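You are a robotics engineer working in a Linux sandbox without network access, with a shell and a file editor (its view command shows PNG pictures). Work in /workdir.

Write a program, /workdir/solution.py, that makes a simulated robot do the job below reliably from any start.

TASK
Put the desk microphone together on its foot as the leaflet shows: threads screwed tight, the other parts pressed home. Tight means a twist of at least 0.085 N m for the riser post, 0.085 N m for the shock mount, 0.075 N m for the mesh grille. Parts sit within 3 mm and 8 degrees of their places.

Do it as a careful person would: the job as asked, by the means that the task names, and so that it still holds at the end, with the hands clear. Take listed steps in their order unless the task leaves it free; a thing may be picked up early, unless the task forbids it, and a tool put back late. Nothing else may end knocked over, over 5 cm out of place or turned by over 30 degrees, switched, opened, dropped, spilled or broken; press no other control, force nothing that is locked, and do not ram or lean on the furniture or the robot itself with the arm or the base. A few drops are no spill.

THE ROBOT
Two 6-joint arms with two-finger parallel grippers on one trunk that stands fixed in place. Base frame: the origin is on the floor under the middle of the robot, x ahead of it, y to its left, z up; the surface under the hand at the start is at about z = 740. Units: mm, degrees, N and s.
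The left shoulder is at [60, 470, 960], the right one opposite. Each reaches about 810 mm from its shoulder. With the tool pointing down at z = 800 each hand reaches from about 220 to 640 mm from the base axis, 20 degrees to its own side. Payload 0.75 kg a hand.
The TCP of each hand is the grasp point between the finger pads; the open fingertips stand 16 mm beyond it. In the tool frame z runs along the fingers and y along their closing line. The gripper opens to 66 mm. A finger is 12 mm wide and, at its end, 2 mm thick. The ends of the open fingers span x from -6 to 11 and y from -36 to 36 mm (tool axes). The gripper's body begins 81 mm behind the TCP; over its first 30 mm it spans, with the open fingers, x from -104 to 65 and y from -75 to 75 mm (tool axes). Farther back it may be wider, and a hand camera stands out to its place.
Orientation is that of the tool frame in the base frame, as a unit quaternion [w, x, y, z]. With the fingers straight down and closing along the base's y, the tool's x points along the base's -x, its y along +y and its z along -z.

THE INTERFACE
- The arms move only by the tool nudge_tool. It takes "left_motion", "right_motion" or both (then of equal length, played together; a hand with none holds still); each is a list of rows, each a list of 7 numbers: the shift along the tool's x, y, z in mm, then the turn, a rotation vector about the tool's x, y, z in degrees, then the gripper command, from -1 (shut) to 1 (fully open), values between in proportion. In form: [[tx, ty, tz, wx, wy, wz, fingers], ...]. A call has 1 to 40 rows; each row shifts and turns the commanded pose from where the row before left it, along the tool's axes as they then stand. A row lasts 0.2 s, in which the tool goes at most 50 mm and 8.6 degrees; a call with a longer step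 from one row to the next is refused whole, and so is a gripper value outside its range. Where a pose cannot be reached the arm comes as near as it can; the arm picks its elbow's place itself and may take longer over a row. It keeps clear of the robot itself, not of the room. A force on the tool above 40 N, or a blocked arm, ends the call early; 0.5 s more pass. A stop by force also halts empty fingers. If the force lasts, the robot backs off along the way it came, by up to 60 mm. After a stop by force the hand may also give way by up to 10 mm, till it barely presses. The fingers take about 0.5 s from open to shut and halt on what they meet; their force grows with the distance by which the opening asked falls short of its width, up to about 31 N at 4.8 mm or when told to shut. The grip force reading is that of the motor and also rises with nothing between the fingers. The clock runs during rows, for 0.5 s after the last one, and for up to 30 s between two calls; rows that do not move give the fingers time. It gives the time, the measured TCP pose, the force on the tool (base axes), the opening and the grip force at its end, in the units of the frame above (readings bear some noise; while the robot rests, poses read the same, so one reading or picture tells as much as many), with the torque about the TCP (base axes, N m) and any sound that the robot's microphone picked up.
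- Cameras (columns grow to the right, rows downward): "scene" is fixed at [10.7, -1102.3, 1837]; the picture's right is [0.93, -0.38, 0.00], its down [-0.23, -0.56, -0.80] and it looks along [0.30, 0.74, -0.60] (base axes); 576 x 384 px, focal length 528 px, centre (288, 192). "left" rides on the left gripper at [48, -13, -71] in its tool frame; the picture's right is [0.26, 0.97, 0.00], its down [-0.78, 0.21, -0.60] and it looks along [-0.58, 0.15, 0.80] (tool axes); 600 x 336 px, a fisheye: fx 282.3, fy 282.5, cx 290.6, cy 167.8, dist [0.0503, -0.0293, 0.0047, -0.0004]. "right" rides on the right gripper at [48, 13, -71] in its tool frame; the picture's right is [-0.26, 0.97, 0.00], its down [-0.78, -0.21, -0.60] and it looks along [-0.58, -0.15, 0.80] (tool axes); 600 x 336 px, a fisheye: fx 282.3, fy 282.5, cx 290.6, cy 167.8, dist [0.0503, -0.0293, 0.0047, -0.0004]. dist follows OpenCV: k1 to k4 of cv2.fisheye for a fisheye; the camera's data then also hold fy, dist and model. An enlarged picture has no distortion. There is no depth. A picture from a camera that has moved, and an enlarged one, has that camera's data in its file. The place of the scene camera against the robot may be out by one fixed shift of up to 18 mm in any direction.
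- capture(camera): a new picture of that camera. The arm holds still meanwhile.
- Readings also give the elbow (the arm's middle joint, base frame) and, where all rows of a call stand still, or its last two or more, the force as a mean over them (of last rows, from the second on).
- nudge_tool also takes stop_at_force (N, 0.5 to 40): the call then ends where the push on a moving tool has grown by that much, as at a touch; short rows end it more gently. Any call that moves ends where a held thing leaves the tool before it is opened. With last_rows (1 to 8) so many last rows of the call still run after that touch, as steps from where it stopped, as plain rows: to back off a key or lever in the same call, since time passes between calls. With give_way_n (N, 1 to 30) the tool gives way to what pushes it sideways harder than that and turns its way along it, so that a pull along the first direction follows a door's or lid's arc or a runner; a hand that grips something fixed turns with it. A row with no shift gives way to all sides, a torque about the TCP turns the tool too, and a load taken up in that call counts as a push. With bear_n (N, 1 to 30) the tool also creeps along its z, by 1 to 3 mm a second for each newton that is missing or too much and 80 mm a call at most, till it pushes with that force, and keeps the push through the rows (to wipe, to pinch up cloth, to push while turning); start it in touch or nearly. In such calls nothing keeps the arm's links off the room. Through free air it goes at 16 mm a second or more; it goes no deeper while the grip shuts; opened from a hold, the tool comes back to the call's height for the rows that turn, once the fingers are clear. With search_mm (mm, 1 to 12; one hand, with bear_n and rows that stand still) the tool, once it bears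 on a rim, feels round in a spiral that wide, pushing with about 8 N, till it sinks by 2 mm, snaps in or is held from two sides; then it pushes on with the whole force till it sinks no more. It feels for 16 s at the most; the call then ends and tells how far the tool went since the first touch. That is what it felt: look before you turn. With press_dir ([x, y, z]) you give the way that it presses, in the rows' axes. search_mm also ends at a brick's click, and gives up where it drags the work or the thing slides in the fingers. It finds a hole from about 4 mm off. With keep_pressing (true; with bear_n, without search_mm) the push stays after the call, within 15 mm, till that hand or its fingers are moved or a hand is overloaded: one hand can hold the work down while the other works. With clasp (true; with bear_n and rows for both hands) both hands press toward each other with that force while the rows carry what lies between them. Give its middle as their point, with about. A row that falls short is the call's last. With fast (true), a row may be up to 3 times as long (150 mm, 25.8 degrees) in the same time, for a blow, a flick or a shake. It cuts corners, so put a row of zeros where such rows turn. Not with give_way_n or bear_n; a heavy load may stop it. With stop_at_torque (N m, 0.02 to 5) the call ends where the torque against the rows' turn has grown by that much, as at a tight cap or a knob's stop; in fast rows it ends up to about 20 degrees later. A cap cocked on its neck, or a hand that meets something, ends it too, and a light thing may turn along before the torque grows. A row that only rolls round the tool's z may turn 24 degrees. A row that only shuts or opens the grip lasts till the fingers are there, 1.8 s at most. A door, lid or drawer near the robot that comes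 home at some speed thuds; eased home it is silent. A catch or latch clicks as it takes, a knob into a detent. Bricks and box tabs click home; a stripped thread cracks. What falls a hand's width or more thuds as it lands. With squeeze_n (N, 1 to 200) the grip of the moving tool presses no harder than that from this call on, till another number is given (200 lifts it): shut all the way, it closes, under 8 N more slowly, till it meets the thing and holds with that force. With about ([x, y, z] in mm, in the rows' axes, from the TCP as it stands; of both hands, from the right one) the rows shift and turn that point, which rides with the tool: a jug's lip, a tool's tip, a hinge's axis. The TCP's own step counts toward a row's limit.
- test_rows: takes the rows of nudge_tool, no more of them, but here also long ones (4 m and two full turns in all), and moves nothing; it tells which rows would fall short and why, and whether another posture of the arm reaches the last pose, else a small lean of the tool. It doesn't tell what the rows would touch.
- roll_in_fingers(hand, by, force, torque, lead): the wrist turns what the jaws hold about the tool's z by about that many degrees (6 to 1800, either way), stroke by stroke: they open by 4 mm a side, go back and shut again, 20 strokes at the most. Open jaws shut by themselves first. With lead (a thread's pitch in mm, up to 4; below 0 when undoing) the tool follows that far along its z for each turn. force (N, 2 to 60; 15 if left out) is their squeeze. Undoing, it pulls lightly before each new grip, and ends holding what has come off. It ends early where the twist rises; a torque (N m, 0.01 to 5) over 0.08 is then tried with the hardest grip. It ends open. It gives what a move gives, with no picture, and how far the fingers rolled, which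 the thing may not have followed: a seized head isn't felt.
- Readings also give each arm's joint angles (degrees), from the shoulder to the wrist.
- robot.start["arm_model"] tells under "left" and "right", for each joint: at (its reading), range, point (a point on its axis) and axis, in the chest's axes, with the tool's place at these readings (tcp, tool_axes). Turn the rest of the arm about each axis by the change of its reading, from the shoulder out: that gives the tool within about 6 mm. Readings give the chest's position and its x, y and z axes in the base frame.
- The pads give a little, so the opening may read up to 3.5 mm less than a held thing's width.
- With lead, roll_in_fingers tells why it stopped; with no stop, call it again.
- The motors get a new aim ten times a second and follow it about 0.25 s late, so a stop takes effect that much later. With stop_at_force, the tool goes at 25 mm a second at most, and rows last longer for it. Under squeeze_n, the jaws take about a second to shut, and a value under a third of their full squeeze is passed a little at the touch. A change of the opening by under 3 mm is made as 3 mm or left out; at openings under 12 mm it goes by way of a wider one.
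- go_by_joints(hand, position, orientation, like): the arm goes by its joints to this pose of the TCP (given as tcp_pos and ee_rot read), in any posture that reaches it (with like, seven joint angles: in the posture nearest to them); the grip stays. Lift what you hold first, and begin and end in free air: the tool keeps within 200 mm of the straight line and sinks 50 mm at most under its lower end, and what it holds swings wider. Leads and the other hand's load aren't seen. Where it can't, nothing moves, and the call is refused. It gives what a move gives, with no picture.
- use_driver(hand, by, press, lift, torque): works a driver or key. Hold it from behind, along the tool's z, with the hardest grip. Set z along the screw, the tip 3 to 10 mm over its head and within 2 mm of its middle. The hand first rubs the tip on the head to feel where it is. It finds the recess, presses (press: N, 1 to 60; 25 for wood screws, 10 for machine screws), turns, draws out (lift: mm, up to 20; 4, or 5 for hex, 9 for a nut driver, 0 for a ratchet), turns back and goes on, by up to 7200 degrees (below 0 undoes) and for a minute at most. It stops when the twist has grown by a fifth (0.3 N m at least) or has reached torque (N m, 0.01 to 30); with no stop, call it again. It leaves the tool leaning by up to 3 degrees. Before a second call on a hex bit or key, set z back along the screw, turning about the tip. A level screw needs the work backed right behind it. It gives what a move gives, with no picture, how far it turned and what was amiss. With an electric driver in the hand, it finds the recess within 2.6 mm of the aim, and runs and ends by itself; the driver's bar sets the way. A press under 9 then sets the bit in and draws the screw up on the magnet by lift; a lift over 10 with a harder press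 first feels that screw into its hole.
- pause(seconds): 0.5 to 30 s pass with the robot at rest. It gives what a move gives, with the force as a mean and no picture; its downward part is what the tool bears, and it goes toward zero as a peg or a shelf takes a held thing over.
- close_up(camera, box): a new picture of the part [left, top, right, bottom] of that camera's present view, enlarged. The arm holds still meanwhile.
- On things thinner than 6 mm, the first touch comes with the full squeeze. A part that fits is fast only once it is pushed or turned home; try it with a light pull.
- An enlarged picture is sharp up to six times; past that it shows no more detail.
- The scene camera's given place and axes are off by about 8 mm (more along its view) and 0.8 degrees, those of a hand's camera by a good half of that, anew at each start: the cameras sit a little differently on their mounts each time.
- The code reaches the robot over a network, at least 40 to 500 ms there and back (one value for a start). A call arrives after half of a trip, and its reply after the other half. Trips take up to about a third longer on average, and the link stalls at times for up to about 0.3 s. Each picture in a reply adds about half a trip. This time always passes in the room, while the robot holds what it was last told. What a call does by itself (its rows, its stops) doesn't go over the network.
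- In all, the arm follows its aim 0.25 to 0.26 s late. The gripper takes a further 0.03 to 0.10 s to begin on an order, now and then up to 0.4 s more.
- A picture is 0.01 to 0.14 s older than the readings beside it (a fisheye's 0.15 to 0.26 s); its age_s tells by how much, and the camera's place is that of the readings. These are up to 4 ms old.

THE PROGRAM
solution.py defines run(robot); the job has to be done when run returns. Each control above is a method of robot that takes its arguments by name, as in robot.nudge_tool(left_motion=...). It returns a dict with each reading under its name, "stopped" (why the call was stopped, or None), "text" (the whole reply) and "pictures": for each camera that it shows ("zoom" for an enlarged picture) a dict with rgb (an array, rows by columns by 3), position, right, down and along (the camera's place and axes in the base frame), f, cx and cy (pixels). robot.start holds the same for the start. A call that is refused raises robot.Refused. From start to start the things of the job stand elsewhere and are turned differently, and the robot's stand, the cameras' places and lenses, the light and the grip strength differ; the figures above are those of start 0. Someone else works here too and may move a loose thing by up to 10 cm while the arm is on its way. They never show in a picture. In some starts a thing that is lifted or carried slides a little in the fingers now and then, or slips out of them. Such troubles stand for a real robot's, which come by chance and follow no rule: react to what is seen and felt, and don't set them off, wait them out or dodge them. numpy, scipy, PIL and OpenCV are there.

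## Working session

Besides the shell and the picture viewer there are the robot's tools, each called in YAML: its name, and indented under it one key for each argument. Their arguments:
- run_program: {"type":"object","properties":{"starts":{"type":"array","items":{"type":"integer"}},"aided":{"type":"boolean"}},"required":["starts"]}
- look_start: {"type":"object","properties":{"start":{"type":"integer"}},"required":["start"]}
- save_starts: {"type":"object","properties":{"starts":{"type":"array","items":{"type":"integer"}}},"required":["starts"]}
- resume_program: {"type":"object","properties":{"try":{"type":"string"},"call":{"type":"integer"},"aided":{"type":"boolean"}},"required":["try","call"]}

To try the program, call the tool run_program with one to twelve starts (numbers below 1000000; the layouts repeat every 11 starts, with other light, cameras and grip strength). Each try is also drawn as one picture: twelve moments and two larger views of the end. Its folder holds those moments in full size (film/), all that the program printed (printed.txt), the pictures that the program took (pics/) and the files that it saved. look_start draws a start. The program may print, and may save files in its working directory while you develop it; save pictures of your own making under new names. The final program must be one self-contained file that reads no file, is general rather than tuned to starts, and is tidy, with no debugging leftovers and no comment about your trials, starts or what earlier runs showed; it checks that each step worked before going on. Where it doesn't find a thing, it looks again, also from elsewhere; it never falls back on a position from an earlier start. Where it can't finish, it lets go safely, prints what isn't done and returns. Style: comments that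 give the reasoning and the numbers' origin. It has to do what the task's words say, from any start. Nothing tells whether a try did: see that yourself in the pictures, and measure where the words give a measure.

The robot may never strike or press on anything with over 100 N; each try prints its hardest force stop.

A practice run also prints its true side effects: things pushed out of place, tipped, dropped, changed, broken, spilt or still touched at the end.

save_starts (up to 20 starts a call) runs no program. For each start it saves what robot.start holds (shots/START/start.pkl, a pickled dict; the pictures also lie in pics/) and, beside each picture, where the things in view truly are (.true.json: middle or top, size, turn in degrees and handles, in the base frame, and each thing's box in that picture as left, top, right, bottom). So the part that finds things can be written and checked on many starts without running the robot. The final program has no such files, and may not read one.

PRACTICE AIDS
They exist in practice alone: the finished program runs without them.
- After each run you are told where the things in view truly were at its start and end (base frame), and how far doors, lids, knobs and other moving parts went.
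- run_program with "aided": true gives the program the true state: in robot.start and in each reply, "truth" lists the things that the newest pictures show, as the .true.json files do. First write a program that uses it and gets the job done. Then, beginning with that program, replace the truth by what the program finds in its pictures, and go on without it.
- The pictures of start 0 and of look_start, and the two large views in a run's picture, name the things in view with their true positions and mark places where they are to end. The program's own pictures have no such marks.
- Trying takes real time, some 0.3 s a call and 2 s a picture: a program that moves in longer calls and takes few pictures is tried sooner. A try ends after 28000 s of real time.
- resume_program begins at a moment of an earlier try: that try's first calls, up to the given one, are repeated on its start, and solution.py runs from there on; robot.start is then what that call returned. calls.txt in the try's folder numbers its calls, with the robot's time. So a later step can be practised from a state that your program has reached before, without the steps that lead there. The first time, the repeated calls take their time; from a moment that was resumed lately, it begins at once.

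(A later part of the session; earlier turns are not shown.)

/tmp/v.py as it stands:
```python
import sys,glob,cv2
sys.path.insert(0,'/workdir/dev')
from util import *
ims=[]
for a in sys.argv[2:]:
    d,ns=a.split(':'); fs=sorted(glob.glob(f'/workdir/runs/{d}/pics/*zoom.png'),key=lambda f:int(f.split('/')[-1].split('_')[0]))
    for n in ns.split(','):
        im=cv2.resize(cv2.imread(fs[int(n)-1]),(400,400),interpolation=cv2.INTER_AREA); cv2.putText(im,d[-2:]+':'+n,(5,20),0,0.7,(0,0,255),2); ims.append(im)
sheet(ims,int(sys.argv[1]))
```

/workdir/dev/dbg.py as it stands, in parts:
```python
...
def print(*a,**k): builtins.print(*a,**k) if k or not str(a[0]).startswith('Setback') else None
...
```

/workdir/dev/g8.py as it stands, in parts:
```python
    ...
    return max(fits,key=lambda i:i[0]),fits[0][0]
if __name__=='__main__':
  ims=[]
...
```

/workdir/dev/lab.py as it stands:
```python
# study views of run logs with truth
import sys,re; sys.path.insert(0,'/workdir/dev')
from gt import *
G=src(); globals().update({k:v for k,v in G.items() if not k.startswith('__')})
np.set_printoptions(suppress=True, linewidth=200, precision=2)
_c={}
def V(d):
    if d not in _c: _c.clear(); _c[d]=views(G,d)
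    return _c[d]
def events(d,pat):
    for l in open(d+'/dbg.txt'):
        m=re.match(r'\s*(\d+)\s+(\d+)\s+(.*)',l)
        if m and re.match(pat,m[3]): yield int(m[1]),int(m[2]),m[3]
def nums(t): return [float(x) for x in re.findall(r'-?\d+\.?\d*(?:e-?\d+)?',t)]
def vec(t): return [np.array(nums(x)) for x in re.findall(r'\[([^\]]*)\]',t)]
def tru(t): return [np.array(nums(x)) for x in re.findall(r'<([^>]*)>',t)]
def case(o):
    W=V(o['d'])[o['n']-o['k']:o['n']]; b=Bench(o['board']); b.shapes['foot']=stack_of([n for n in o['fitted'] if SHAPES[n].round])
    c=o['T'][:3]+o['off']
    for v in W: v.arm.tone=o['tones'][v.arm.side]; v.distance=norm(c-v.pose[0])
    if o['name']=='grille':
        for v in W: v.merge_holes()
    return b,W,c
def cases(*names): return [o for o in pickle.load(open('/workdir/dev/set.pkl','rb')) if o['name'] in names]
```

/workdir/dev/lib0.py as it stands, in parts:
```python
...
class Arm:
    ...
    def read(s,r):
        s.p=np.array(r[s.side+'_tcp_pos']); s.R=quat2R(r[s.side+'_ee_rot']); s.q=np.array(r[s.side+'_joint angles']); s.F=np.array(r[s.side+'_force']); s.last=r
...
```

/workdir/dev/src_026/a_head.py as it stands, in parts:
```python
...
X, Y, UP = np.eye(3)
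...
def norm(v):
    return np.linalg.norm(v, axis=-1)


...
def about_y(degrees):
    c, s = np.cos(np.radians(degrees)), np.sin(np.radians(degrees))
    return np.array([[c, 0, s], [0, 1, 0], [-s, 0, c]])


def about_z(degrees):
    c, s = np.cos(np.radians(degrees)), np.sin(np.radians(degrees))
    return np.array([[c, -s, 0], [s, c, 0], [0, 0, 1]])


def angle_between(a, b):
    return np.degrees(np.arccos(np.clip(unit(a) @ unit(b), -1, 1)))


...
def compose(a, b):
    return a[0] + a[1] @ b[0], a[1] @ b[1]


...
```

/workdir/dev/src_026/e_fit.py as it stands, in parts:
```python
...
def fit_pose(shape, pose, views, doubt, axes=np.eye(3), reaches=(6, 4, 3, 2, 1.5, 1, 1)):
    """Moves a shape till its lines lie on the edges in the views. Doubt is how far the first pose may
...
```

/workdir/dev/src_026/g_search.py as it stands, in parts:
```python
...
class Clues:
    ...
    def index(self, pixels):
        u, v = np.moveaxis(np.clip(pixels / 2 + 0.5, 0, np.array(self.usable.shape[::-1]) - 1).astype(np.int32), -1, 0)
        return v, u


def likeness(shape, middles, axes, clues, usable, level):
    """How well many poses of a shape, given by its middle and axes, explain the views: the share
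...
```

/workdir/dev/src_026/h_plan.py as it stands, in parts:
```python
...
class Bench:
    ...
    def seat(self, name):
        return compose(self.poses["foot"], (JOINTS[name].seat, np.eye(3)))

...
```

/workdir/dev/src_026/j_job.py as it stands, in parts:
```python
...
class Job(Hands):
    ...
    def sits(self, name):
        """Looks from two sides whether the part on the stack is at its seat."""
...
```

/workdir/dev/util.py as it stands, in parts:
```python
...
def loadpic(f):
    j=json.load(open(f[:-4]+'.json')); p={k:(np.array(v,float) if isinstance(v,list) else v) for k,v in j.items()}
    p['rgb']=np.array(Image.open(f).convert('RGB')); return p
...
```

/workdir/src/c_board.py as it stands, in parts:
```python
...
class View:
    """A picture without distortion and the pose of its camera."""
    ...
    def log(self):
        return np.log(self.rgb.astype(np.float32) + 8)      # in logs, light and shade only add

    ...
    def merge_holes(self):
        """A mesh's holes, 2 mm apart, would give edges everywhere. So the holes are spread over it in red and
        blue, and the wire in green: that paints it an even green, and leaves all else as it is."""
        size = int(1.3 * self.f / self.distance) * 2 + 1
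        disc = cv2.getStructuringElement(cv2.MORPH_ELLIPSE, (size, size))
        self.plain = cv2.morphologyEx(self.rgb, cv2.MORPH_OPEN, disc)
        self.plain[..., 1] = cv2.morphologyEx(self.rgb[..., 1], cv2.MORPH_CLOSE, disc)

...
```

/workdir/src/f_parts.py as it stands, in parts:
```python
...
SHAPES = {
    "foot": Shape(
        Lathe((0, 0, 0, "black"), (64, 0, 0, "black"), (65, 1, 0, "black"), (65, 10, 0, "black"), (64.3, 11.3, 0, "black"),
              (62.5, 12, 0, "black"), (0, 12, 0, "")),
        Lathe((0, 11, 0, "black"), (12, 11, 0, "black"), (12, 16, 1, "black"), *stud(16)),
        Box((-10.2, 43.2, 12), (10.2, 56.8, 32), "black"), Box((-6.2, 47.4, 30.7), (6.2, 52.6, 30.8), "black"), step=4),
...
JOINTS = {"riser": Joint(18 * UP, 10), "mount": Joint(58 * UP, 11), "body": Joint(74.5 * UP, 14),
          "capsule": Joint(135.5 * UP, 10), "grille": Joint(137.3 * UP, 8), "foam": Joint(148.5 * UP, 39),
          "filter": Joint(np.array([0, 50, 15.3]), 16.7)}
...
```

View /workdir/m.png

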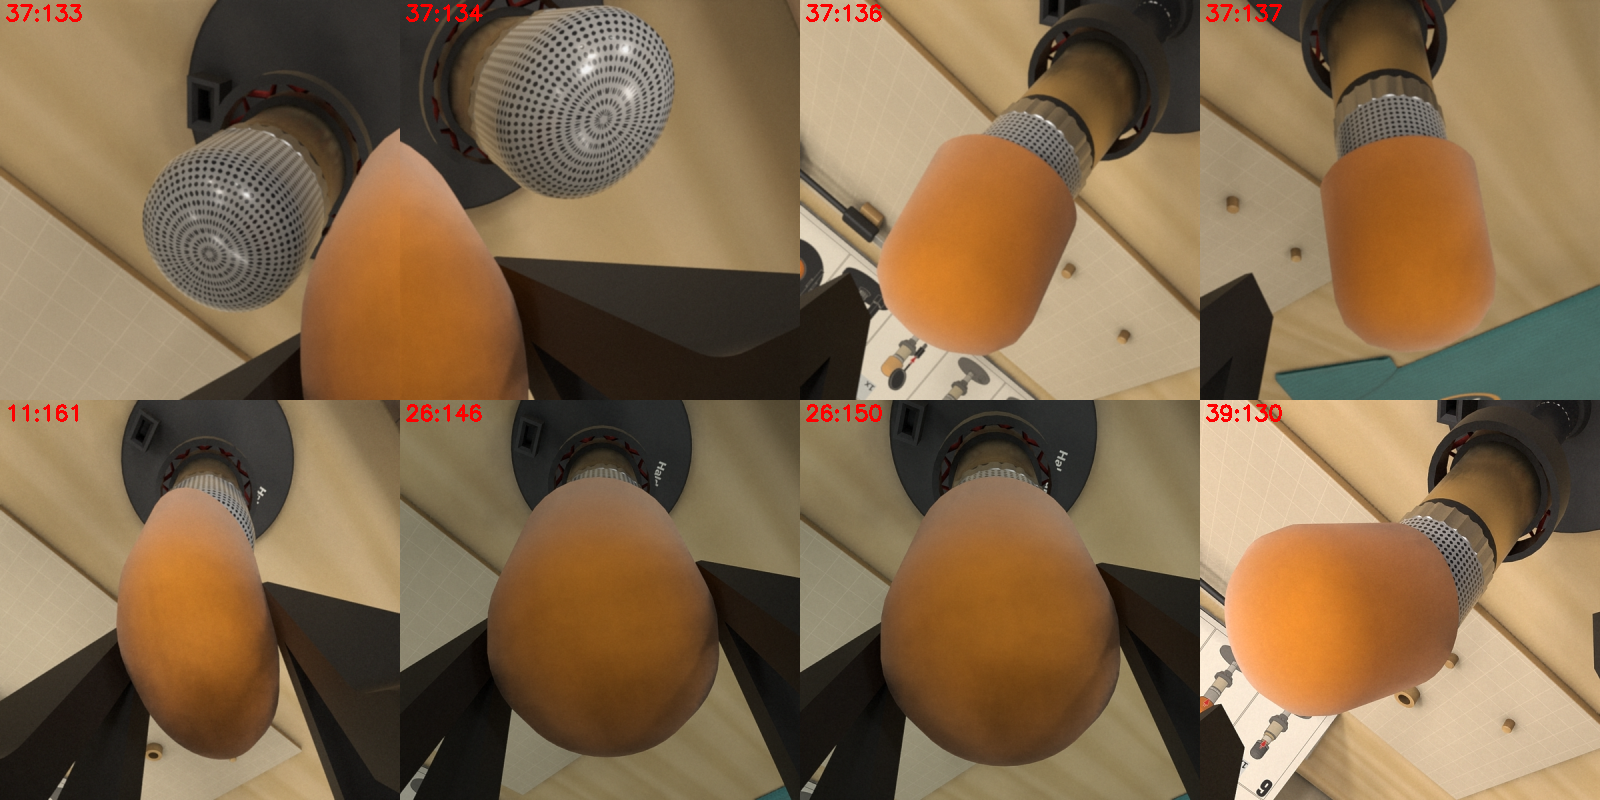

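```bash
cd /workdir && cat > dev/s1.py <<'EOF'
exec(open('/workdir/dev/lab.py').read())
names=list(JOINTS); S=[]
for d in sorted(glob.glob('runs/026_*')):
    W=V(d); tone={}
    board=None
    for c,n,t in events(d,'board'): board=vec(t)[0]
    # tones from the calibration views
    for side in ('left','right'):
        vs=[v for v in W[:16] if v.arm.side==side]
        tone[side]=None
    import types
    for c,n,t in events(d,'check'):
        name=t.split()[1]; vs=vec(t); T=tru(t)
        Ds=[]
        for v in W[n-2:n]:
            side=v.arm.side
            if tone[side] is None:
                cal=[u for u in W[:17] if u.arm.side==side]
                for u in cal:
                    ref=[x for x in W[20:] if x.arm.side==side][0]
                tone[side]=np.median(np.vstack([u.log[u.hidden==0][::50] for u in W[16:28] if u.arm.side==side and 0] or [np.zeros((1,3))]),0)
            Ds.append((v.file,v.pose,side,v.arm.mount,v.arm.width,v.arm.reading))
        S.append(dict(d=d,n=n,name=name,foot=vs[1],T=T,Ds=Ds,line=t))
pickle.dump(S,open('/tmp/sits.pkl','wb')); print(len(S))
EOF
ls runs/026_start37/*.pkl | head -30; sed -n 1,25p dev/mkset.py
```

```text
runs/026_start37/log.pkl
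runs/026_start37/state_114_begin_riser.pkl
runs/026_start37/state_158_hover_riser.pkl
runs/026_start37/state_228_begin_mount.pkl
runs/026_start37/state_239_begin_mount.pkl
runs/026_start37/state_261_hover_mount.pkl
runs/026_start37/state_329_begin_body.pkl
runs/026_start37/state_392_hover_body.pkl
runs/026_start37/state_406_begin_capsule.pkl
runs/026_start37/state_449_hover_capsule.pkl
runs/026_start37/state_461_begin_grille.pkl
runs/026_start37/state_514_hover_grille.pkl
runs/026_start37/state_582_begin_foam.pkl
runs/026_start37/state_604_hover_foam.pkl
runs/026_start37/state_654_begin_filter.pkl
runs/026_start37/state_700_hover_filter.pkl
runs/026_start37/state_94_begin_riser.pkl
runs/026_start37/views.pkl
# collects study views (pairs) with truth from runs into a test set
exec(open('/workdir/dev/lab.py').read())
import os
out=pickle.load(open('dev/set.pkl','rb')) if os.path.exists('dev/set.pkl') else []
for d in sys.argv[1:]:
    out=[o for o in out if o['d']!=d]
    st=sorted(glob.glob(d+'/state_*'),key=lambda f:int(f.split('state_')[1].split('_')[0]))
    if not st: continue
    A,J,i,k,hold,board,poses,T,start,kw=pickle.load(open(st[0],'rb')); tones={a['side']:a['tone'] for a in A}
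    off=np.r_[board[0][:2]-T['beige project board']['centre'][:2],0]; fitted=[]
    E=list(events(d,'study|check|TROUBLE'))
    for j,(c,n,t) in enumerate(E):
        w=t.split()
        if w[0]=='check' and not (j+1<len(E) and E[j+1][2].startswith('TROUBLE') and E[j+1][0]==c): fitted.append(w[1])
        if w[0]=='study' and tru(t): out.append(dict(d=d,n=n,k=int(w[2]),name=w[1],score=float(w[3]),sup=float(w[4]),p=vec(t)[0],z=vec(t)[1],T=tru(t)[0],off=off,board=board,tones=tones,fitted=list(fitted)))
pickle.dump(out,open('dev/set.pkl','wb')); print(len(out),collections.Counter(o['name'] for o in out))
```

```bash
cd /workdir && cat > dev/s1.py <<'EOF'
# check views of run 026: support and likeness of the part, and of the next (absent) one
exec(open('/workdir/dev/lab.py').read())
names=list(JOINTS); S=[]
for d in sorted(glob.glob('runs/026_*')):
    W=V(d)
    st=sorted(glob.glob(d+'/state_*'),key=lambda f:int(f.split('state_')[1].split('_')[0]))
    A,J,i,k,hold,board,poses,T,start,kw=pickle.load(open(st[0],'rb')); tones={a['side']:a['tone'] for a in A}
    for c,n,t in events(d,'check'):
        name=t.split()[1]; vs=vec(t); T=tru(t)
        S.append(dict(d=d,n=n,name=name,foot=vs[1],T=T,tones=tones,line=t,Ds=[(v.file,v.pose,dict(v.arm.__dict__)) for v in W[n-2:n]]))
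pickle.dump(S,open('/tmp/sits.pkl','wb')); print(len(S))
EOF
python3 dev/s1.py
cat > dev/s2.py <<'EOF'
exec(open('/workdir/dev/lab.py').read())
import types
S=pickle.load(open('/tmp/sits.pkl','rb')); names=list(JOINTS)
def load(o,name):
    foot=(o['foot'],about_z(o['T'][1][3]-90)); seat=compose(foot,(JOINTS[name].seat,np.eye(3))); W=[]
    for f,pose,a in o['Ds']:
        a=types.SimpleNamespace(**a); a.tone=o['tones'][a.side]; v=View(loadpic(f),pose,a); v.distance=norm(seat[0]+20*UP-pose[0])
        if name=='grille': v.merge_holes()
        W.append(v)
    return W,seat
def check(W,name,seat):
    shape=SHAPES[name]; seat,R=seat
    fits=[fit_pose(shape,(seat+rise*UP,R),W,(2,2,4,3,3,3)) for rise in range(0,int(JOINTS[name].entry)+1,4)]
    pose,s=max(fits,key=lambda f:f[1]); s0=s
    if s<0.4 and name=='foam':
        fits+=[fit_pose(shape,(seat+16*UP,about_z(side)@about_y(18)),W,(3,3,4,6,6,6)) for side in range(0,360,45)]
        pose,s=max(fits,key=lambda f:f[1])
    cl=[v.clues for v in W]
    like=likeness(shape,(pose[0]+pose[1]@shape.middle)[None],pose[1][None],cl,[c.usable for c in cl],1)[0]
    return s0,s,like,pose[0][2]-seat[2],angle_between(pose[1][:,2],UP)
if __name__=='__main__':
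  R=collections.defaultdict(list)
  for o in S:
    name=o['name']; W,seat=load(o,name); r=check(W,name,seat)
    if name=='foam': print(o['d'][-2:],o['n'],np.array(r),o['T'][0],flush=True)
    else: R[name,'there'].append(r)
    if name!='filter' and (name!='foam' or r[1]>0.45):
        nx=names[names.index(name)+1]; W,seat=load(o,nx); R[nx,'absent'].append(check(W,nx,seat))
  for k in sorted(R): a=np.array(R[k]); print(k,len(a),'support',np.sort(a[:,1])[[0,1,-2,-1]],'like',np.sort(a[:,2])[[0,1,-2,-1]])
EOF
time python3 dev/s2.py
```

```text
107
33 138 [ 0.22  0.22 -0.1  36.02  0.47] [335. 222. 767.  64.  90.]
33 143 [ 0.31  0.31  0.1  36.84  1.06] [335. 222. 767.  64.  90.]
33 148 [ 0.24  0.32  0.09 15.11 10.09] [335. 222. 767.  64.  90.]
33 151 [ 0.25  0.25 -0.02 36.13  0.32] [335. 222. 767.  64.  90.]
33 154 [ 0.25  0.25 -0.04 32.11  0.72] [335. 222. 767.  64.  90.]
33 158 [ 0.2   0.23  0.01 14.56 13.95] [335. 222. 767.  64.  90.]
33 163 [ 0.32  0.32  0.06 36.75  0.26] [335. 222. 767.  64.  90.]
33 168 [ 0.21  0.21 -0.01 36.52  0.25] [335. 222. 767.  64.  90.]
35 137 [ 0.35  0.68  1.12 16.67 15.42] [301.  16. 934. -46.  16.]
35 140 [0.75 0.75 1.07 0.11 4.21] [300.  10. 918. -45.   4.]
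35 143 [0.72 0.72 1.04 0.64 0.35] [300.   9. 919. -46.   0.]
36 134 [0.65 0.65 1.08 1.08 0.11] [305.   8. 920.  76.   0.]
36 137 [0.65 0.65 1.08 0.43 0.43] [305.   9. 919.  76.   0.]
37 137 [ 0.33  0.58  1.06 15.79 13.66] [308.  11. 933. -69.  14.]
37 140 [ 0.66  0.66  1.11 -0.07  4.33] [305.   7. 918. -71.   5.]
37 143 [0.54 0.54 0.93 0.49 0.1 ] [305.   6. 919. -71.   0.]
38 134 [ 0.31  0.66  1.07 17.21 15.49] [ 305.   17.  935. -175.   15.]
38 137 [ 0.61  0.61  1.05 -0.5   4.14] [ 302.   13.  918. -173.    5.]
38 140 [0.65 0.65 1.01 0.3  0.33] [ 301.   12.  919. -174.    0.]
39 131 [ 0.24  0.34  0.67 18.64 20.09] [ 301.  -16.  938. -106.   29.]
39 134 [ 0.28  0.61  0.93 16.15 16.71] [ 306.  -10.  933. -106.   17.]
39 139 [ 0.37  0.62  0.95 15.42 17.  ] [ 306.  -10.  933. -106.   17.]
39 142 [0.63 0.63 1.04 0.92 0.3 ] [ 310.   -2.  920. -106.    0.]
39 145 [0.6  0.6  1.06 0.12 0.26] [ 310.   -3.  919. -106.    0.]
40 141 [ 0.28  0.52  0.96 16.5  13.95] [302.  12. 935. -75.  14.]
40 144 [0.56 0.56 1.04 0.59 4.14] [299.   7. 918. -80.   5.]
40 147 [0.59 0.59 1.04 0.45 0.14] [300.   5. 919. -80.   0.]
41 138 [ 0.36  0.62  1.05 17.66 14.91] [ 304.   18.  935. -165.   14.]
41 141 [0.62 0.62 1.07 0.3  0.14] [ 300.   12.  919. -161.    0.]
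42 147 [ 0.17  0.18  0.03 17.91 16.16] [ 269. -156.  766.  171.   90.]
42 151 [ 0.2   0.23  0.07 15.82 12.09] [ 269. -156.  766.  171.   90.]
42 172 [0.53 0.53 1.12 0.6  0.16] [303. -10. 920.  -6.   0.]
42 175 [0.6  0.6  1.02 0.11 0.7 ] [303. -10. 919.  -6.   0.]
43 150 [0.47 0.47 0.97 0.97 0.2 ] [305.   6. 920. -79.   0.]
43 153 [ 0.58  0.58  1.08 -0.5   0.27] [305.   6. 919. -79.   0.]
('body', 'absent') 11 support [0.17 0.19 0.27 0.3 ] like [0.05 0.06 0.16 0.19]
('body', 'there') 11 support [0.47 0.48 0.72 0.75] like [0.85 0.87 0.95 0.96]
('capsule', 'absent') 11 support [0.21 0.22 0.29 0.33] like [0.03 0.09 0.21 0.21]
('capsule', 'there') 18 support [0.13 0.17 0.79 0.79] like [0.04 0.06 1.27 1.31]
('filter', 'absent') 24 support [0.06 0.07 0.15 0.16] like [0.01 0.01 0.15 0.17]
('filter', 'there') 9 support [0.05 0.06 0.29 0.36] like [0. 0. 0. 0.]
('foam', 'absent') 12 support [0.13 0.15 0.26 0.27] like [-0.19 -0.15  0.06  0.09]
('grille', 'absent') 18 support [0.18 0.19 0.37 0.37] like [0.28 0.29 0.54 0.66]
('grille', 'there') 12 support [0.2  0.51 0.68 0.68] like [0.36 0.97 1.14 1.15]
('mount', 'absent') 11 support [0.05 0.08 0.14 0.15] like [0.03 0.06 0.22 0.29]
('mount', 'there') 11 support [0.66 0.68 0.79 0.79] like [1.14 1.16 1.22 1.25]
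('riser', 'there') 11 support [0.59 0.59 0.68 0.72] like [0.91 0.91 0.96 0.97]
real	5m1.777s
user	3m26.089s
sys	0m3.357s
```

```bash
cd /workdir && sed -i "s/\[1\]\[3\]-90/[1][3]-180/" dev/s2.py && cat > dev/s3.py <<'EOF'
exec(open('/workdir/dev/s2.py').read().rsplit("if __name__",1)[0])
for o in S:
    if o['name']=='filter':
        W,seat=load(o,'filter'); print(o['d'][-2:],np.array(check(W,'filter',seat)),o['line'][:60])
for o in S[::-1]:
    if o['name']=='grille':
        W,seat=load(o,'grille'); r=check(W,'grille',seat)
        if r[1]<0.5: print(o['d'],o['n'],r,o['line'])
EOF
python3 dev/s3.py
```

```text
35 [0.47 0.47 0.   0.69 0.09] check filter 0.47 [-0.13 -0.52  0.71] 0.2 foot [301.59   8.3
36 [0.47 0.47 0.   0.8  0.3 ] check filter 0.48 [-0.02 -0.14  0.75] 0.3 foot [302.07   8.2
37 [0.43 0.43 0.   0.63 0.36] check filter 0.43 [ 0.08 -0.09  0.42] 0.4 foot [299.65   5.2
38 [0.44 0.44 0.   1.38 0.39] check filter 0.43 [ 0.43 -1.62  1.24] 0.4 foot [296.6    9.7
39 [0.51 0.51 0.   0.66 0.19] check filter 0.51 [ 0.04 -0.16  0.62] 0.2 foot [305.13  -1.4
40 [0.43 0.43 0.   0.22 0.09] check filter 0.43 [ 0.25 -0.05  0.1 ] 0.2 foot [301.05   5.2
41 [0.49 0.49 0.   0.77 0.32] check filter 0.49 [ 0.12 -0.09  0.82] 0.2 foot [301.86  13.3
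42 [0.49 0.49 0.   0.63 0.18] check filter 0.49 [ 0.35 -0.18  0.43] 0.2 foot [297.8   -8.6
43 [0.51 0.51 0.   0.27 0.24] check filter 0.51 [ 0.77 -0.32  0.3 ] 0.3 foot [305.35   6.6
runs/026_start42 113 (np.float64(0.21012096884196416), np.float64(0.21012096884196416), np.float64(0.44687514523255467), np.float64(0.47739831980231884), np.float64(2.678950023278923)) check grille 0.18 [-0.45  0.02  3.84] 1.0 foot [297.7   -7.62 738.02] <360 -158 760 y-128 t90> <304 -10 756 y37 t0>
```

```bash
cd /workdir && cat > dev/s4.py <<'EOF'
exec(open('/workdir/dev/lab.py').read())
Z=dict(riser=784,mount=817,body=849,capsule=890.5,grille=903,foam=919,filter=853); R=collections.defaultdict(list)
for d in sorted(glob.glob('runs/02[5-9]_*')+glob.glob('runs/03*')) if len(sys.argv)<2 else sys.argv[1:]:
    name=None
    for c,n,t in events(d,'STATE hover|sunk|searched \['):
        if t.startswith('STATE'): name=t.split()[1][6:]; R[name].append(d[-2:]+':'); k=0
        elif t.startswith('searched'): R[name][-1]+=' S'
        else:
            T=tru(t); R[name][-1]+=' %.1f'%vec(t)[0][2]+('(%.0f)'%(T[0][2]-Z[name]) if T else '')
for k in R: print(k,JOINTS[k].entry,' | '.join(R[k]))
EOF
python3 dev/s4.py
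```

```text
riser 10 22: S | 23: | 24: | 25: | 26: | 27: | 28: | 29: | 30: | 31: | 32: | 33: 3.8(6) | 34: 3.8(5) | 35: 3.5(5) | 36: 3.3(5) | 37: 10.5(11) S 3.6(5) | 38: 3.3(5) | 39: 11.5(12) S 4.0(5) | 40: 4.2(5) | 41: 3.4(5) | 42: 3.2(5) | 43: 3.0(5)
mount 11 22: | 23: | 24: | 25: S | 26: | 27: S | 28: | 29: S | 30: | 31: S | 32: | 33: 5.0(5) | 34: 5.8(6) | 35: 5.2(5) | 36: 11.4(12) S 4.5(5) | 37: 5.1(5) | 38: 4.9(5) | 39: 11.4(12) S 4.8(5) | 40: 4.7(5) | 41: 4.7(5) | 42: 4.4(5) | 43: 11.5(11) S 4.5(5)
body 14 22: | 23: | 24: S | 25: | 26: | 27: | 28: | 30: | 32: | 33: 5.5(6) | 34: 5.0(5) | 35: 5.4(6) | 36: 1.2(2) | 37: 8.3(9) | 38: 12.2(13) S -0.1(0) | 39: 5.7(6) | 40: 7.1(8) | 41: 2.4(1) | 42: 13.3(14) S 1.3(2) | 43: 6.7(7)
capsule 10 22: | 23: | 24: | 24: | 25: | 26: | 27: | 28: S | 30: | 32: S | 33: 6.6(6) | 34: 7.2(10) | 35: 5.6(6) | 36: 3.6(4) | 37: 5.5(6) | 38: 7.9(8) S 5.2(6) | 39: 8.0(8) S -0.5(0) | 40: 5.0(6) | 41: 3.4(4) | 42: 6.0(6) | 43: 4.8(4)
grille 8 22: S | 23: S | 24: | 26: | 26: S | 27: S | 28: | 32: S | 32: S | 33: 2.1(5) S 4.5(8) | 33: 6.6(7) S 2.5(5) | 33: 2.3(9) | 35: 7.5(10) S 2.8(3) | 36: 7.2(7) S 4.0(3) | 37: 4.2(3) | 38: 2.8(3) S 3.4(3) | 38: 4.4(5) | 39: 7.1(7) S -1.2(4) | 40: 5.9(7) S 1.2(3) | 40: 5.3(7) | 41: 2.2(3) | 42: -4.5(12) | 42: 5.5(3) | 43: 11.0(8) S 7.9(5)
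foam 39 26: | 33: | 35: | 36: | 37: | 38: | 39: | 40: | 41: | 42: | 42: | 43:
filter 16.7 35: 15.4(15) S 1.7(2) | 36: 15.1(15) S 1.7(2) | 37: 16.4(17) S 1.2(1) | 38: 9.5(9) | 39: 15.6(16) S 1.8(2) | 40: 16.8(15) S 11.3(10) | 41: 15.0(14) S 2.7(2) | 42: 8.3(9) | 43: 16.9(16) S 5.2(5)/workdir/dev/s4.py:5: SyntaxWarning: invalid escape sequence '\['
  for c,n,t in events(d,'STATE hover|sunk|searched \['):
```

```bash
cd /workdir && sed -n '/STATE hover_capsule/,$p' runs/026_start34/dbg.txt | cut -c1-200 | head -70; grep "grille" runs/026_start34/dbg.txt | head -8 | cut -c1-200
```

```text
 493 108 STATE hover_capsule 493
 494 108   down [0.7  0.18 6.66] F [ 1.3  3.4 12.1] Tz -0.02 w 24.8 <302 8 900 y-63 t5> <302 7 756 y29 t0>
 495 109   in hand capsule [0.9, 0.42, 0.23, 0.62, 0.54, 0.7, 0.82, 0.9] [4.54 0.45 1.84] [-0.01 -0.03 -1.  ] was [4.33 0.31 2.14] [-0.03 -0.02 -1.  ] 24.8
 495 109   sunk? [1.   1.68 7.22] F [ 1.3  3.4 12.1] Tz -0.02 w 24.8 <302 8 900 y-63 t5> <302 7 756 y29 t0>
 496 109   press 4 7.0 [0.   0.   7.22] F [ 0.82  2.31 18.37] Tz -0.02 w 24.8 <302 8 900 y-63 t5> <302 7 756 y29 t0>
 497 109   press 9 7.1 [0.   0.   7.22] F [-2.34 -6.79 14.57] Tz 0.04 w 24.8 <302 8 900 y-63 t5> <302 7 756 y29 t0>
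 498 109   press 14 7.0 [0.   0.   7.22] F [-1.12 -2.94 22.49] Tz 0.02 w 24.8 <302 9 900 y-63 t5> <302 7 756 y29 t0>
 505 111 check capsule 0.18 [0.25 0.42 7.52] 0.5 foot [302.73   5.6  736.87] <426 197 753 y9 t91> <302 7 756 y29 t0>
 505 111 TROUBLE the capsule is not to be seen on the microphone
 511 113 study foot 1.01 0.61 [304.02   5.8  740.26] [-0.  0.  1.] -62 <302 7 756 y29 t0>
 511 113 STATE begin_capsule 511
 515 115 check capsule 0.13 [ 0.15 -0.13  7.69] 1.3 foot [304.51   5.33 740.49] <426 197 753 y9 t91> <302 7 756 y29 t0>
 515 115 TROUBLE the capsule is not to be seen on the microphone
 520 117 study foot 1.16 0.54 [304.17   5.29 740.3 ] [ 0. -0.  1.] -61 <302 7 756 y29 t0>
 520 117 STATE begin_capsule 520
 524 119 study capsule 0.11 0.09 [395.28  39.41 747.08] [-0.88 -0.34  0.34] 41 <426 197 753 y9 t91>
 530 122   searched capsule 160 0.31 [ 359.73 -155.4   755.06] <426 197 753 y9 t91>
 535 124 study capsule 0.84 0.5 [ 382.29 -165.87  729.79] [-0.44 -0.03  0.9 ] 137 <426 197 753 y9 t91>
 535 124 TROUBLE there is no way to take the capsule
 541 126 study foot 1.15 0.67 [304.4    5.42 740.24] [-0.  0.  1.] -63 <302 7 756 y29 t0>
 541 126 STATE begin_capsule 541
 546 128 study capsule 0.88 0.56 [ 365.08 -167.87  775.  ] [-0.33  0.12 -0.94] 31 <426 197 753 y9 t91>
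 546 128 take capsule right [ 55.94  54.49  68.59 -21.43  90.52 125.57] 3.6 [ 0.  0. 20.]
 548 129   confirm capsule 0.55 [ 0.5  -1.63  0.23] [-0.33  0.12 -0.94]
 550 129   at [-0.78 -0.43  0.46] [ 7.3 12.7 -5.6]
 551 129   width 35.0
 551 129 TROUBLE the fingers shut to 35.0 mm on the capsule
 559 131 study foot 1.12 0.73 [304.59   5.54 739.83] [-0.  0.  1.] -61 <302 7 756 y29 t0>
 559 131 STATE begin_capsule 559
 564 133 study capsule 0.63 0.6 [ 352.92 -186.93  745.99] [ 0.14 -0.01  0.99] -61 <426 197 753 y9 t91>
 564 133 take capsule right [41.27 33.1  99.25  6.8  53.5   8.03] 0.5 [ 0.  0. 20.]
 566 134   confirm capsule 0.55 [0.94 0.4  0.08] [ 0.14 -0.01  0.99]
 568 134   at [-0.55 -0.45 -0.12] [1.8 1.9 2.8]
 569 134   width 37.3
 569 134 TROUBLE the fingers shut to 37.3 mm on the capsule
 577 136 study foot 1.12 0.74 [304.3    5.59 739.94] [-0.  0.  1.] -61 <302 7 756 y29 t0>
 577 136 STATE begin_capsule 577
 582 138 study capsule 0.56 0.55 [ 357.16 -173.4   753.84] [ 0.87 -0.5  -0.01] -115 <426 197 753 y9 t91>
 582 138 take capsule right [30.17 46.15 85.67 28.35 70.47 45.99] 0.9 [ 0.  0. 20.]
 584 139   confirm capsule 0.34 [-0.43  0.25 -0.2 ] [ 0.87 -0.5  -0.01]
 586 139   at [-0.52 -0.19 -2.06] [2.5 1.  2.9]
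 587 139   width 38.3
 587 139 TROUBLE the fingers shut to 38.3 mm on the capsule
 591 139 END robot 1332 s, real 2116 s, cpu 179 s
 102  36 found grille 0.9 [365.26 -91.28 758.88] [ 1.   -0.06 -0.03] <367 -90 760 y87 t90>
 112  40 study grille 1.11 0.45 [342.51 -90.24 758.  ] [ 1.   -0.07  0.02] -98 <367 -90 760 y87 t90>
 112  40 take grille right [41.17 57.   60.65 24.37 83.42 36.82] 0.8 [ 0.  0. 25.]
 114  41   confirm grille 0.31 [ 0.82  0.73 -0.68] [ 1.   -0.07  0.01]
 120  42   in hand grille [0.5, 0.11, 0.18, 0.52, 0.42, 0.32, 0.47, 0.52] [ 0.05 -0.13  8.78] [-0.87 -0.01 -0.49] was [1.65 0.   2.14] [-0.85 -0.   -0.53] 38.3
 125  42 put grille [ 62.37  60.76  67.74 -40.34  98.92 143.7 ] [ 0.28 -0.61  1.57] [-4.1 -9.2  3.9]
```

```bash
cd /workdir && python3 - <<'EOF'
import pickle
A,J,i,k,hold,board,poses,T,start,kw=pickle.load(open('runs/026_start34/state_520_begin_capsule.pkl','rb'))
for n,p in poses.items(): print(n,p[0].round(),p[1][:,2].round(2))
for n,t in T.items(): print(n,t['centre'],t.get('tilt'))
EOF
grep -h "searched [a-z]* [0-9i]" runs/02[3-6]_*/dbg.txt | cut -c1-120 | awk '{$1="";$2="";print}' | head -70; python3 /tmp/v.py 4 026_start34:123,124,127,128
```

```text
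foot [304.   5. 740.] [ 0. -0.  1.]
foam [ 534. -191.  746.] [ 0.   -0.23  0.97]
filter [646.  44. 765.] [-0.02 -1.    0.  ]
grille [ 365. -179.  738.] [-0. -0.  1.]
capsule [385.   5. 740.] [0. 0. 1.]
stand foot [302.0, 7.0, 756.0] 0
riser post [302.0, 7.0, 784.0] 0
shock mount [302.0, 7.0, 817.0] 0
microphone body [302.0, 7.0, 849.0] 0
microphone capsule [426.0, 197.0, 753.0] 91
mesh grille [362.0, -169.0, 766.0] 0
foam windscreen [535.0, -195.0, 775.0] 13
pop filter [643.0, -48.0, 765.0] 90
beige project board [565.0, 70.0, 750.0] 0
microphone leaflet [840.0, 188.0, 873.0] 0
  searched grille 160 0.86 [527.58 -15.9 772.46] <546 -8 770 y106 t101>
  searched riser 160 0.28 [430.89 53.41 756.21] <275 13 764 y-108 t97>
  searched riser inf 0.39 [568.53 83.27 750.4 ] <275 13 764 y-108 t97>
  searched riser 160 0.32 [572.58 83.01 750.08] <275 13 764 y-108 t97>
  searched riser inf 0.47 [569.1 82.44 750.97] <275 13 764 y-108 t97>
  searched riser 160 0.27 [616.21 -60.38 799.36] <275 13 764 y-108 t97>
  searched riser inf 0.34 [551.69 218.09 795.74] <275 13 764 y-108 t97>
  searched foot 160 0.96 [384.36 -44.88 744.41] <384 -47 760 y-3 t4>
  searched riser 160 0.74 [488.79 102.81 775.82] <427 -121 755 y-179 t77>
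  searched riser 160 0.59 [508.41 60.05 769.13] <427 -121 755 y-179 t77>
  searched riser inf 0.75 [463.6 61.31 778.1 ] <427 -121 755 y-179 t77>
  searched riser inf 0.67 [472.53 93.76 769.69] <427 -121 755 y-179 t77>
  searched riser 160 0.78 [483.85 93.62 775.3 ] <427 -121 755 y-179 t77>
  searched riser 160 0.68 [480.14 112.38 781.1 ] <427 -121 755 y-179 t77>
  searched riser 160 0.59 [555.02 67.72 768.65] <427 -121 755 y-179 t77>
  searched riser inf 0.66 [518.07 26.17 772.58] <427 -121 755 y-179 t77>
  searched riser inf 0.66 [546.5 79.87 775.64] <427 -121 755 y-179 t77>
  searched riser 160 0.75 [490.07 102.57 774.74] <427 -121 755 y-179 t77>
  searched riser 160 0.84 [476.87 124.53 791.51] <643 329 755 y89 t115>
  searched riser 160 0.74 [458.75 99.72 770.01] <643 329 755 y89 t115>
  searched riser inf 0.68 [471.03 25.4 774.11] <643 329 755 y89 t115>
  searched riser inf 0.66 [419.16 44.12 782.87] <643 329 755 y89 t115>
  searched riser 160 0.75 [464.33 121.24 783.67] <643 329 755 y89 t115>
  searched riser 160 0.74 [440.32 86.55 774.91] <643 329 755 y89 t115>
  searched riser inf 0.66 [417.28 62.53 788.1 ] <643 329 755 y89 t115>
  searched riser inf 0.62 [480.59 29.94 769.43] <643 329 755 y89 t115>
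  searched riser 160 0.74 [442.24 88.39 774.41] <643 329 755 y89 t115>
  searched riser inf 0.71 [437.05 71.96 773.56] <643 329 755 y89 t115>
  searched riser 160 0.79 [416.88 90.29 773.19] <348 164 750 y-24 t90>
  searched riser inf 0.66 [437.85 73.92 772.66] <348 164 750 y-24 t90>
  searched riser inf 0.64 [400.99 73.24 768.2 ] <348 164 750 y-24 t90>
  searched riser 160 0.75 [418.47 89.11 771.82] <348 164 750 y-24 t90>
  searched riser inf 0.69 [403.93 62.85 775.85] <348 164 750 y-24 t90>
  searched riser inf 0.67 [434.48 62.71 768.04] <348 164 750 y-24 t90>
  searched riser 160 0.75 [418.69 88.91 770.76] <348 164 750 y-24 t90>
  searched riser inf 0.64 [400.76 70.69 767.4 ] <348 164 750 y-24 t90>
  searched riser 160 0.67 [421.45 72.66 772.15] <348 164 750 y-24 t90>
  searched riser 160 0.72 [429.74 102.71 772.08] <348 164 750 y-24 t90>
  searched riser 160 0.61 [422.76 67.68 770.74] <348 164 750 y-24 t90>
  searched riser inf 0.65 [433.86 67.1 769.57] <348 164 750 y-24 t90>
  searched riser inf 0.63 [485.98 35.25 768.93] <348 164 750 y-24 t90>
  searched riser 160 0.67 [345.88 139.32 777.3 ] <305 332 750 y-175 t90>
  searched riser 160 0.65 [359.24 167.83 767.94] <305 332 750 y-175 t90>
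  searched riser inf 0.73 [343.07 152.82 773.23] <305 332 750 y-175 t90>
  searched riser 160 0.72 [388.45 183.45 773.35] <305 332 750 y-175 t90>
  searched riser 160 0.65 [351.93 152.48 778.61] <305 332 750 y-175 t90>
  searched riser inf 0.73 [338.39 112.65 781.55] <305 332 750 y-175 t90>
  searched riser inf 0.68 [365.38 91.7 781.66] <305 332 750 y-175 t90>
  searched riser 160 0.72 [365.93 174.22 771.06] <305 332 750 y-175 t90>
  searched riser 160 0.64 [356.52 134.81 770.22] <305 332 750 y-175 t90>
  searched riser inf 0.7 [355.05 167.88 772.24] <305 332 750 y-175 t90>
  searched riser inf 0.69 [333.64 124.13 781.7 ] <305 332 750 y-175 t90>
  searched riser 160 0.72 [363.89 172.46 769.71] <305 332 750 y-175 t90>
  searched riser 160 0.63 [355.41 136.59 772.07] <305 332 750 y-175 t90>
  searched riser inf 0.74 [356.99 171.44 775.32] <305 332 750 y-175 t90>
  searched riser inf 0.71 [334.2 122.75 786.53] <305 332 750 y-175 t90>
  searched riser 160 0.67 [356.09 144.36 774.36] <305 332 750 y-175 t90>
  searched riser inf 0.67 [337.34 141.75 766.96] <305 332 750 y-175 t90>
  searched riser inf 0.65 [373.26 140.36 768.97] <305 332 750 y-175 t90>
  searched grille 160 0.86 [ 362.85 -177.04 763.67] <364 -175 766 y-60 t0>
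  searched foam 160 0.89 [ 486.61 -224.4 768.97] <487 -224 770 y-99 t0>
  searched grille 160 0.77 [ 596.37 -130.58 767.99] <590 -134 773 y173 t129>
  searched grille 160 0.76 [ 592.7 -136.84 777.11] <590 -134 773 y173 t129>
  searched grille 160 0.9 [ 439.64 -316.85 764.02] <437 -317 766 y72 t0>
  searched grille inf 0.89 [ 438.76 -315.48 768.62] <437 -317 766 y72 t0>
  searched grille 160 0.92 [ 351.14 -164.4 765.37] <352 -165 766 y-137 t0>
  searched grille 160 0.92 [ 350.78 -164.47 765.87] <352 -165 766 y-137 t0>
  searched grille inf 0.88 [ 348.4 -165.95 767.81] <352 -165 766 y-137 t0>
  searched grille 160 0.92 [ 351.43 -163.88 765.15] <352 -165 766 y-137 t0>
  searched grille inf 0.95 [ 350.01 -164.8 765.1 ] <352 -165 766 y-137 t0>
```

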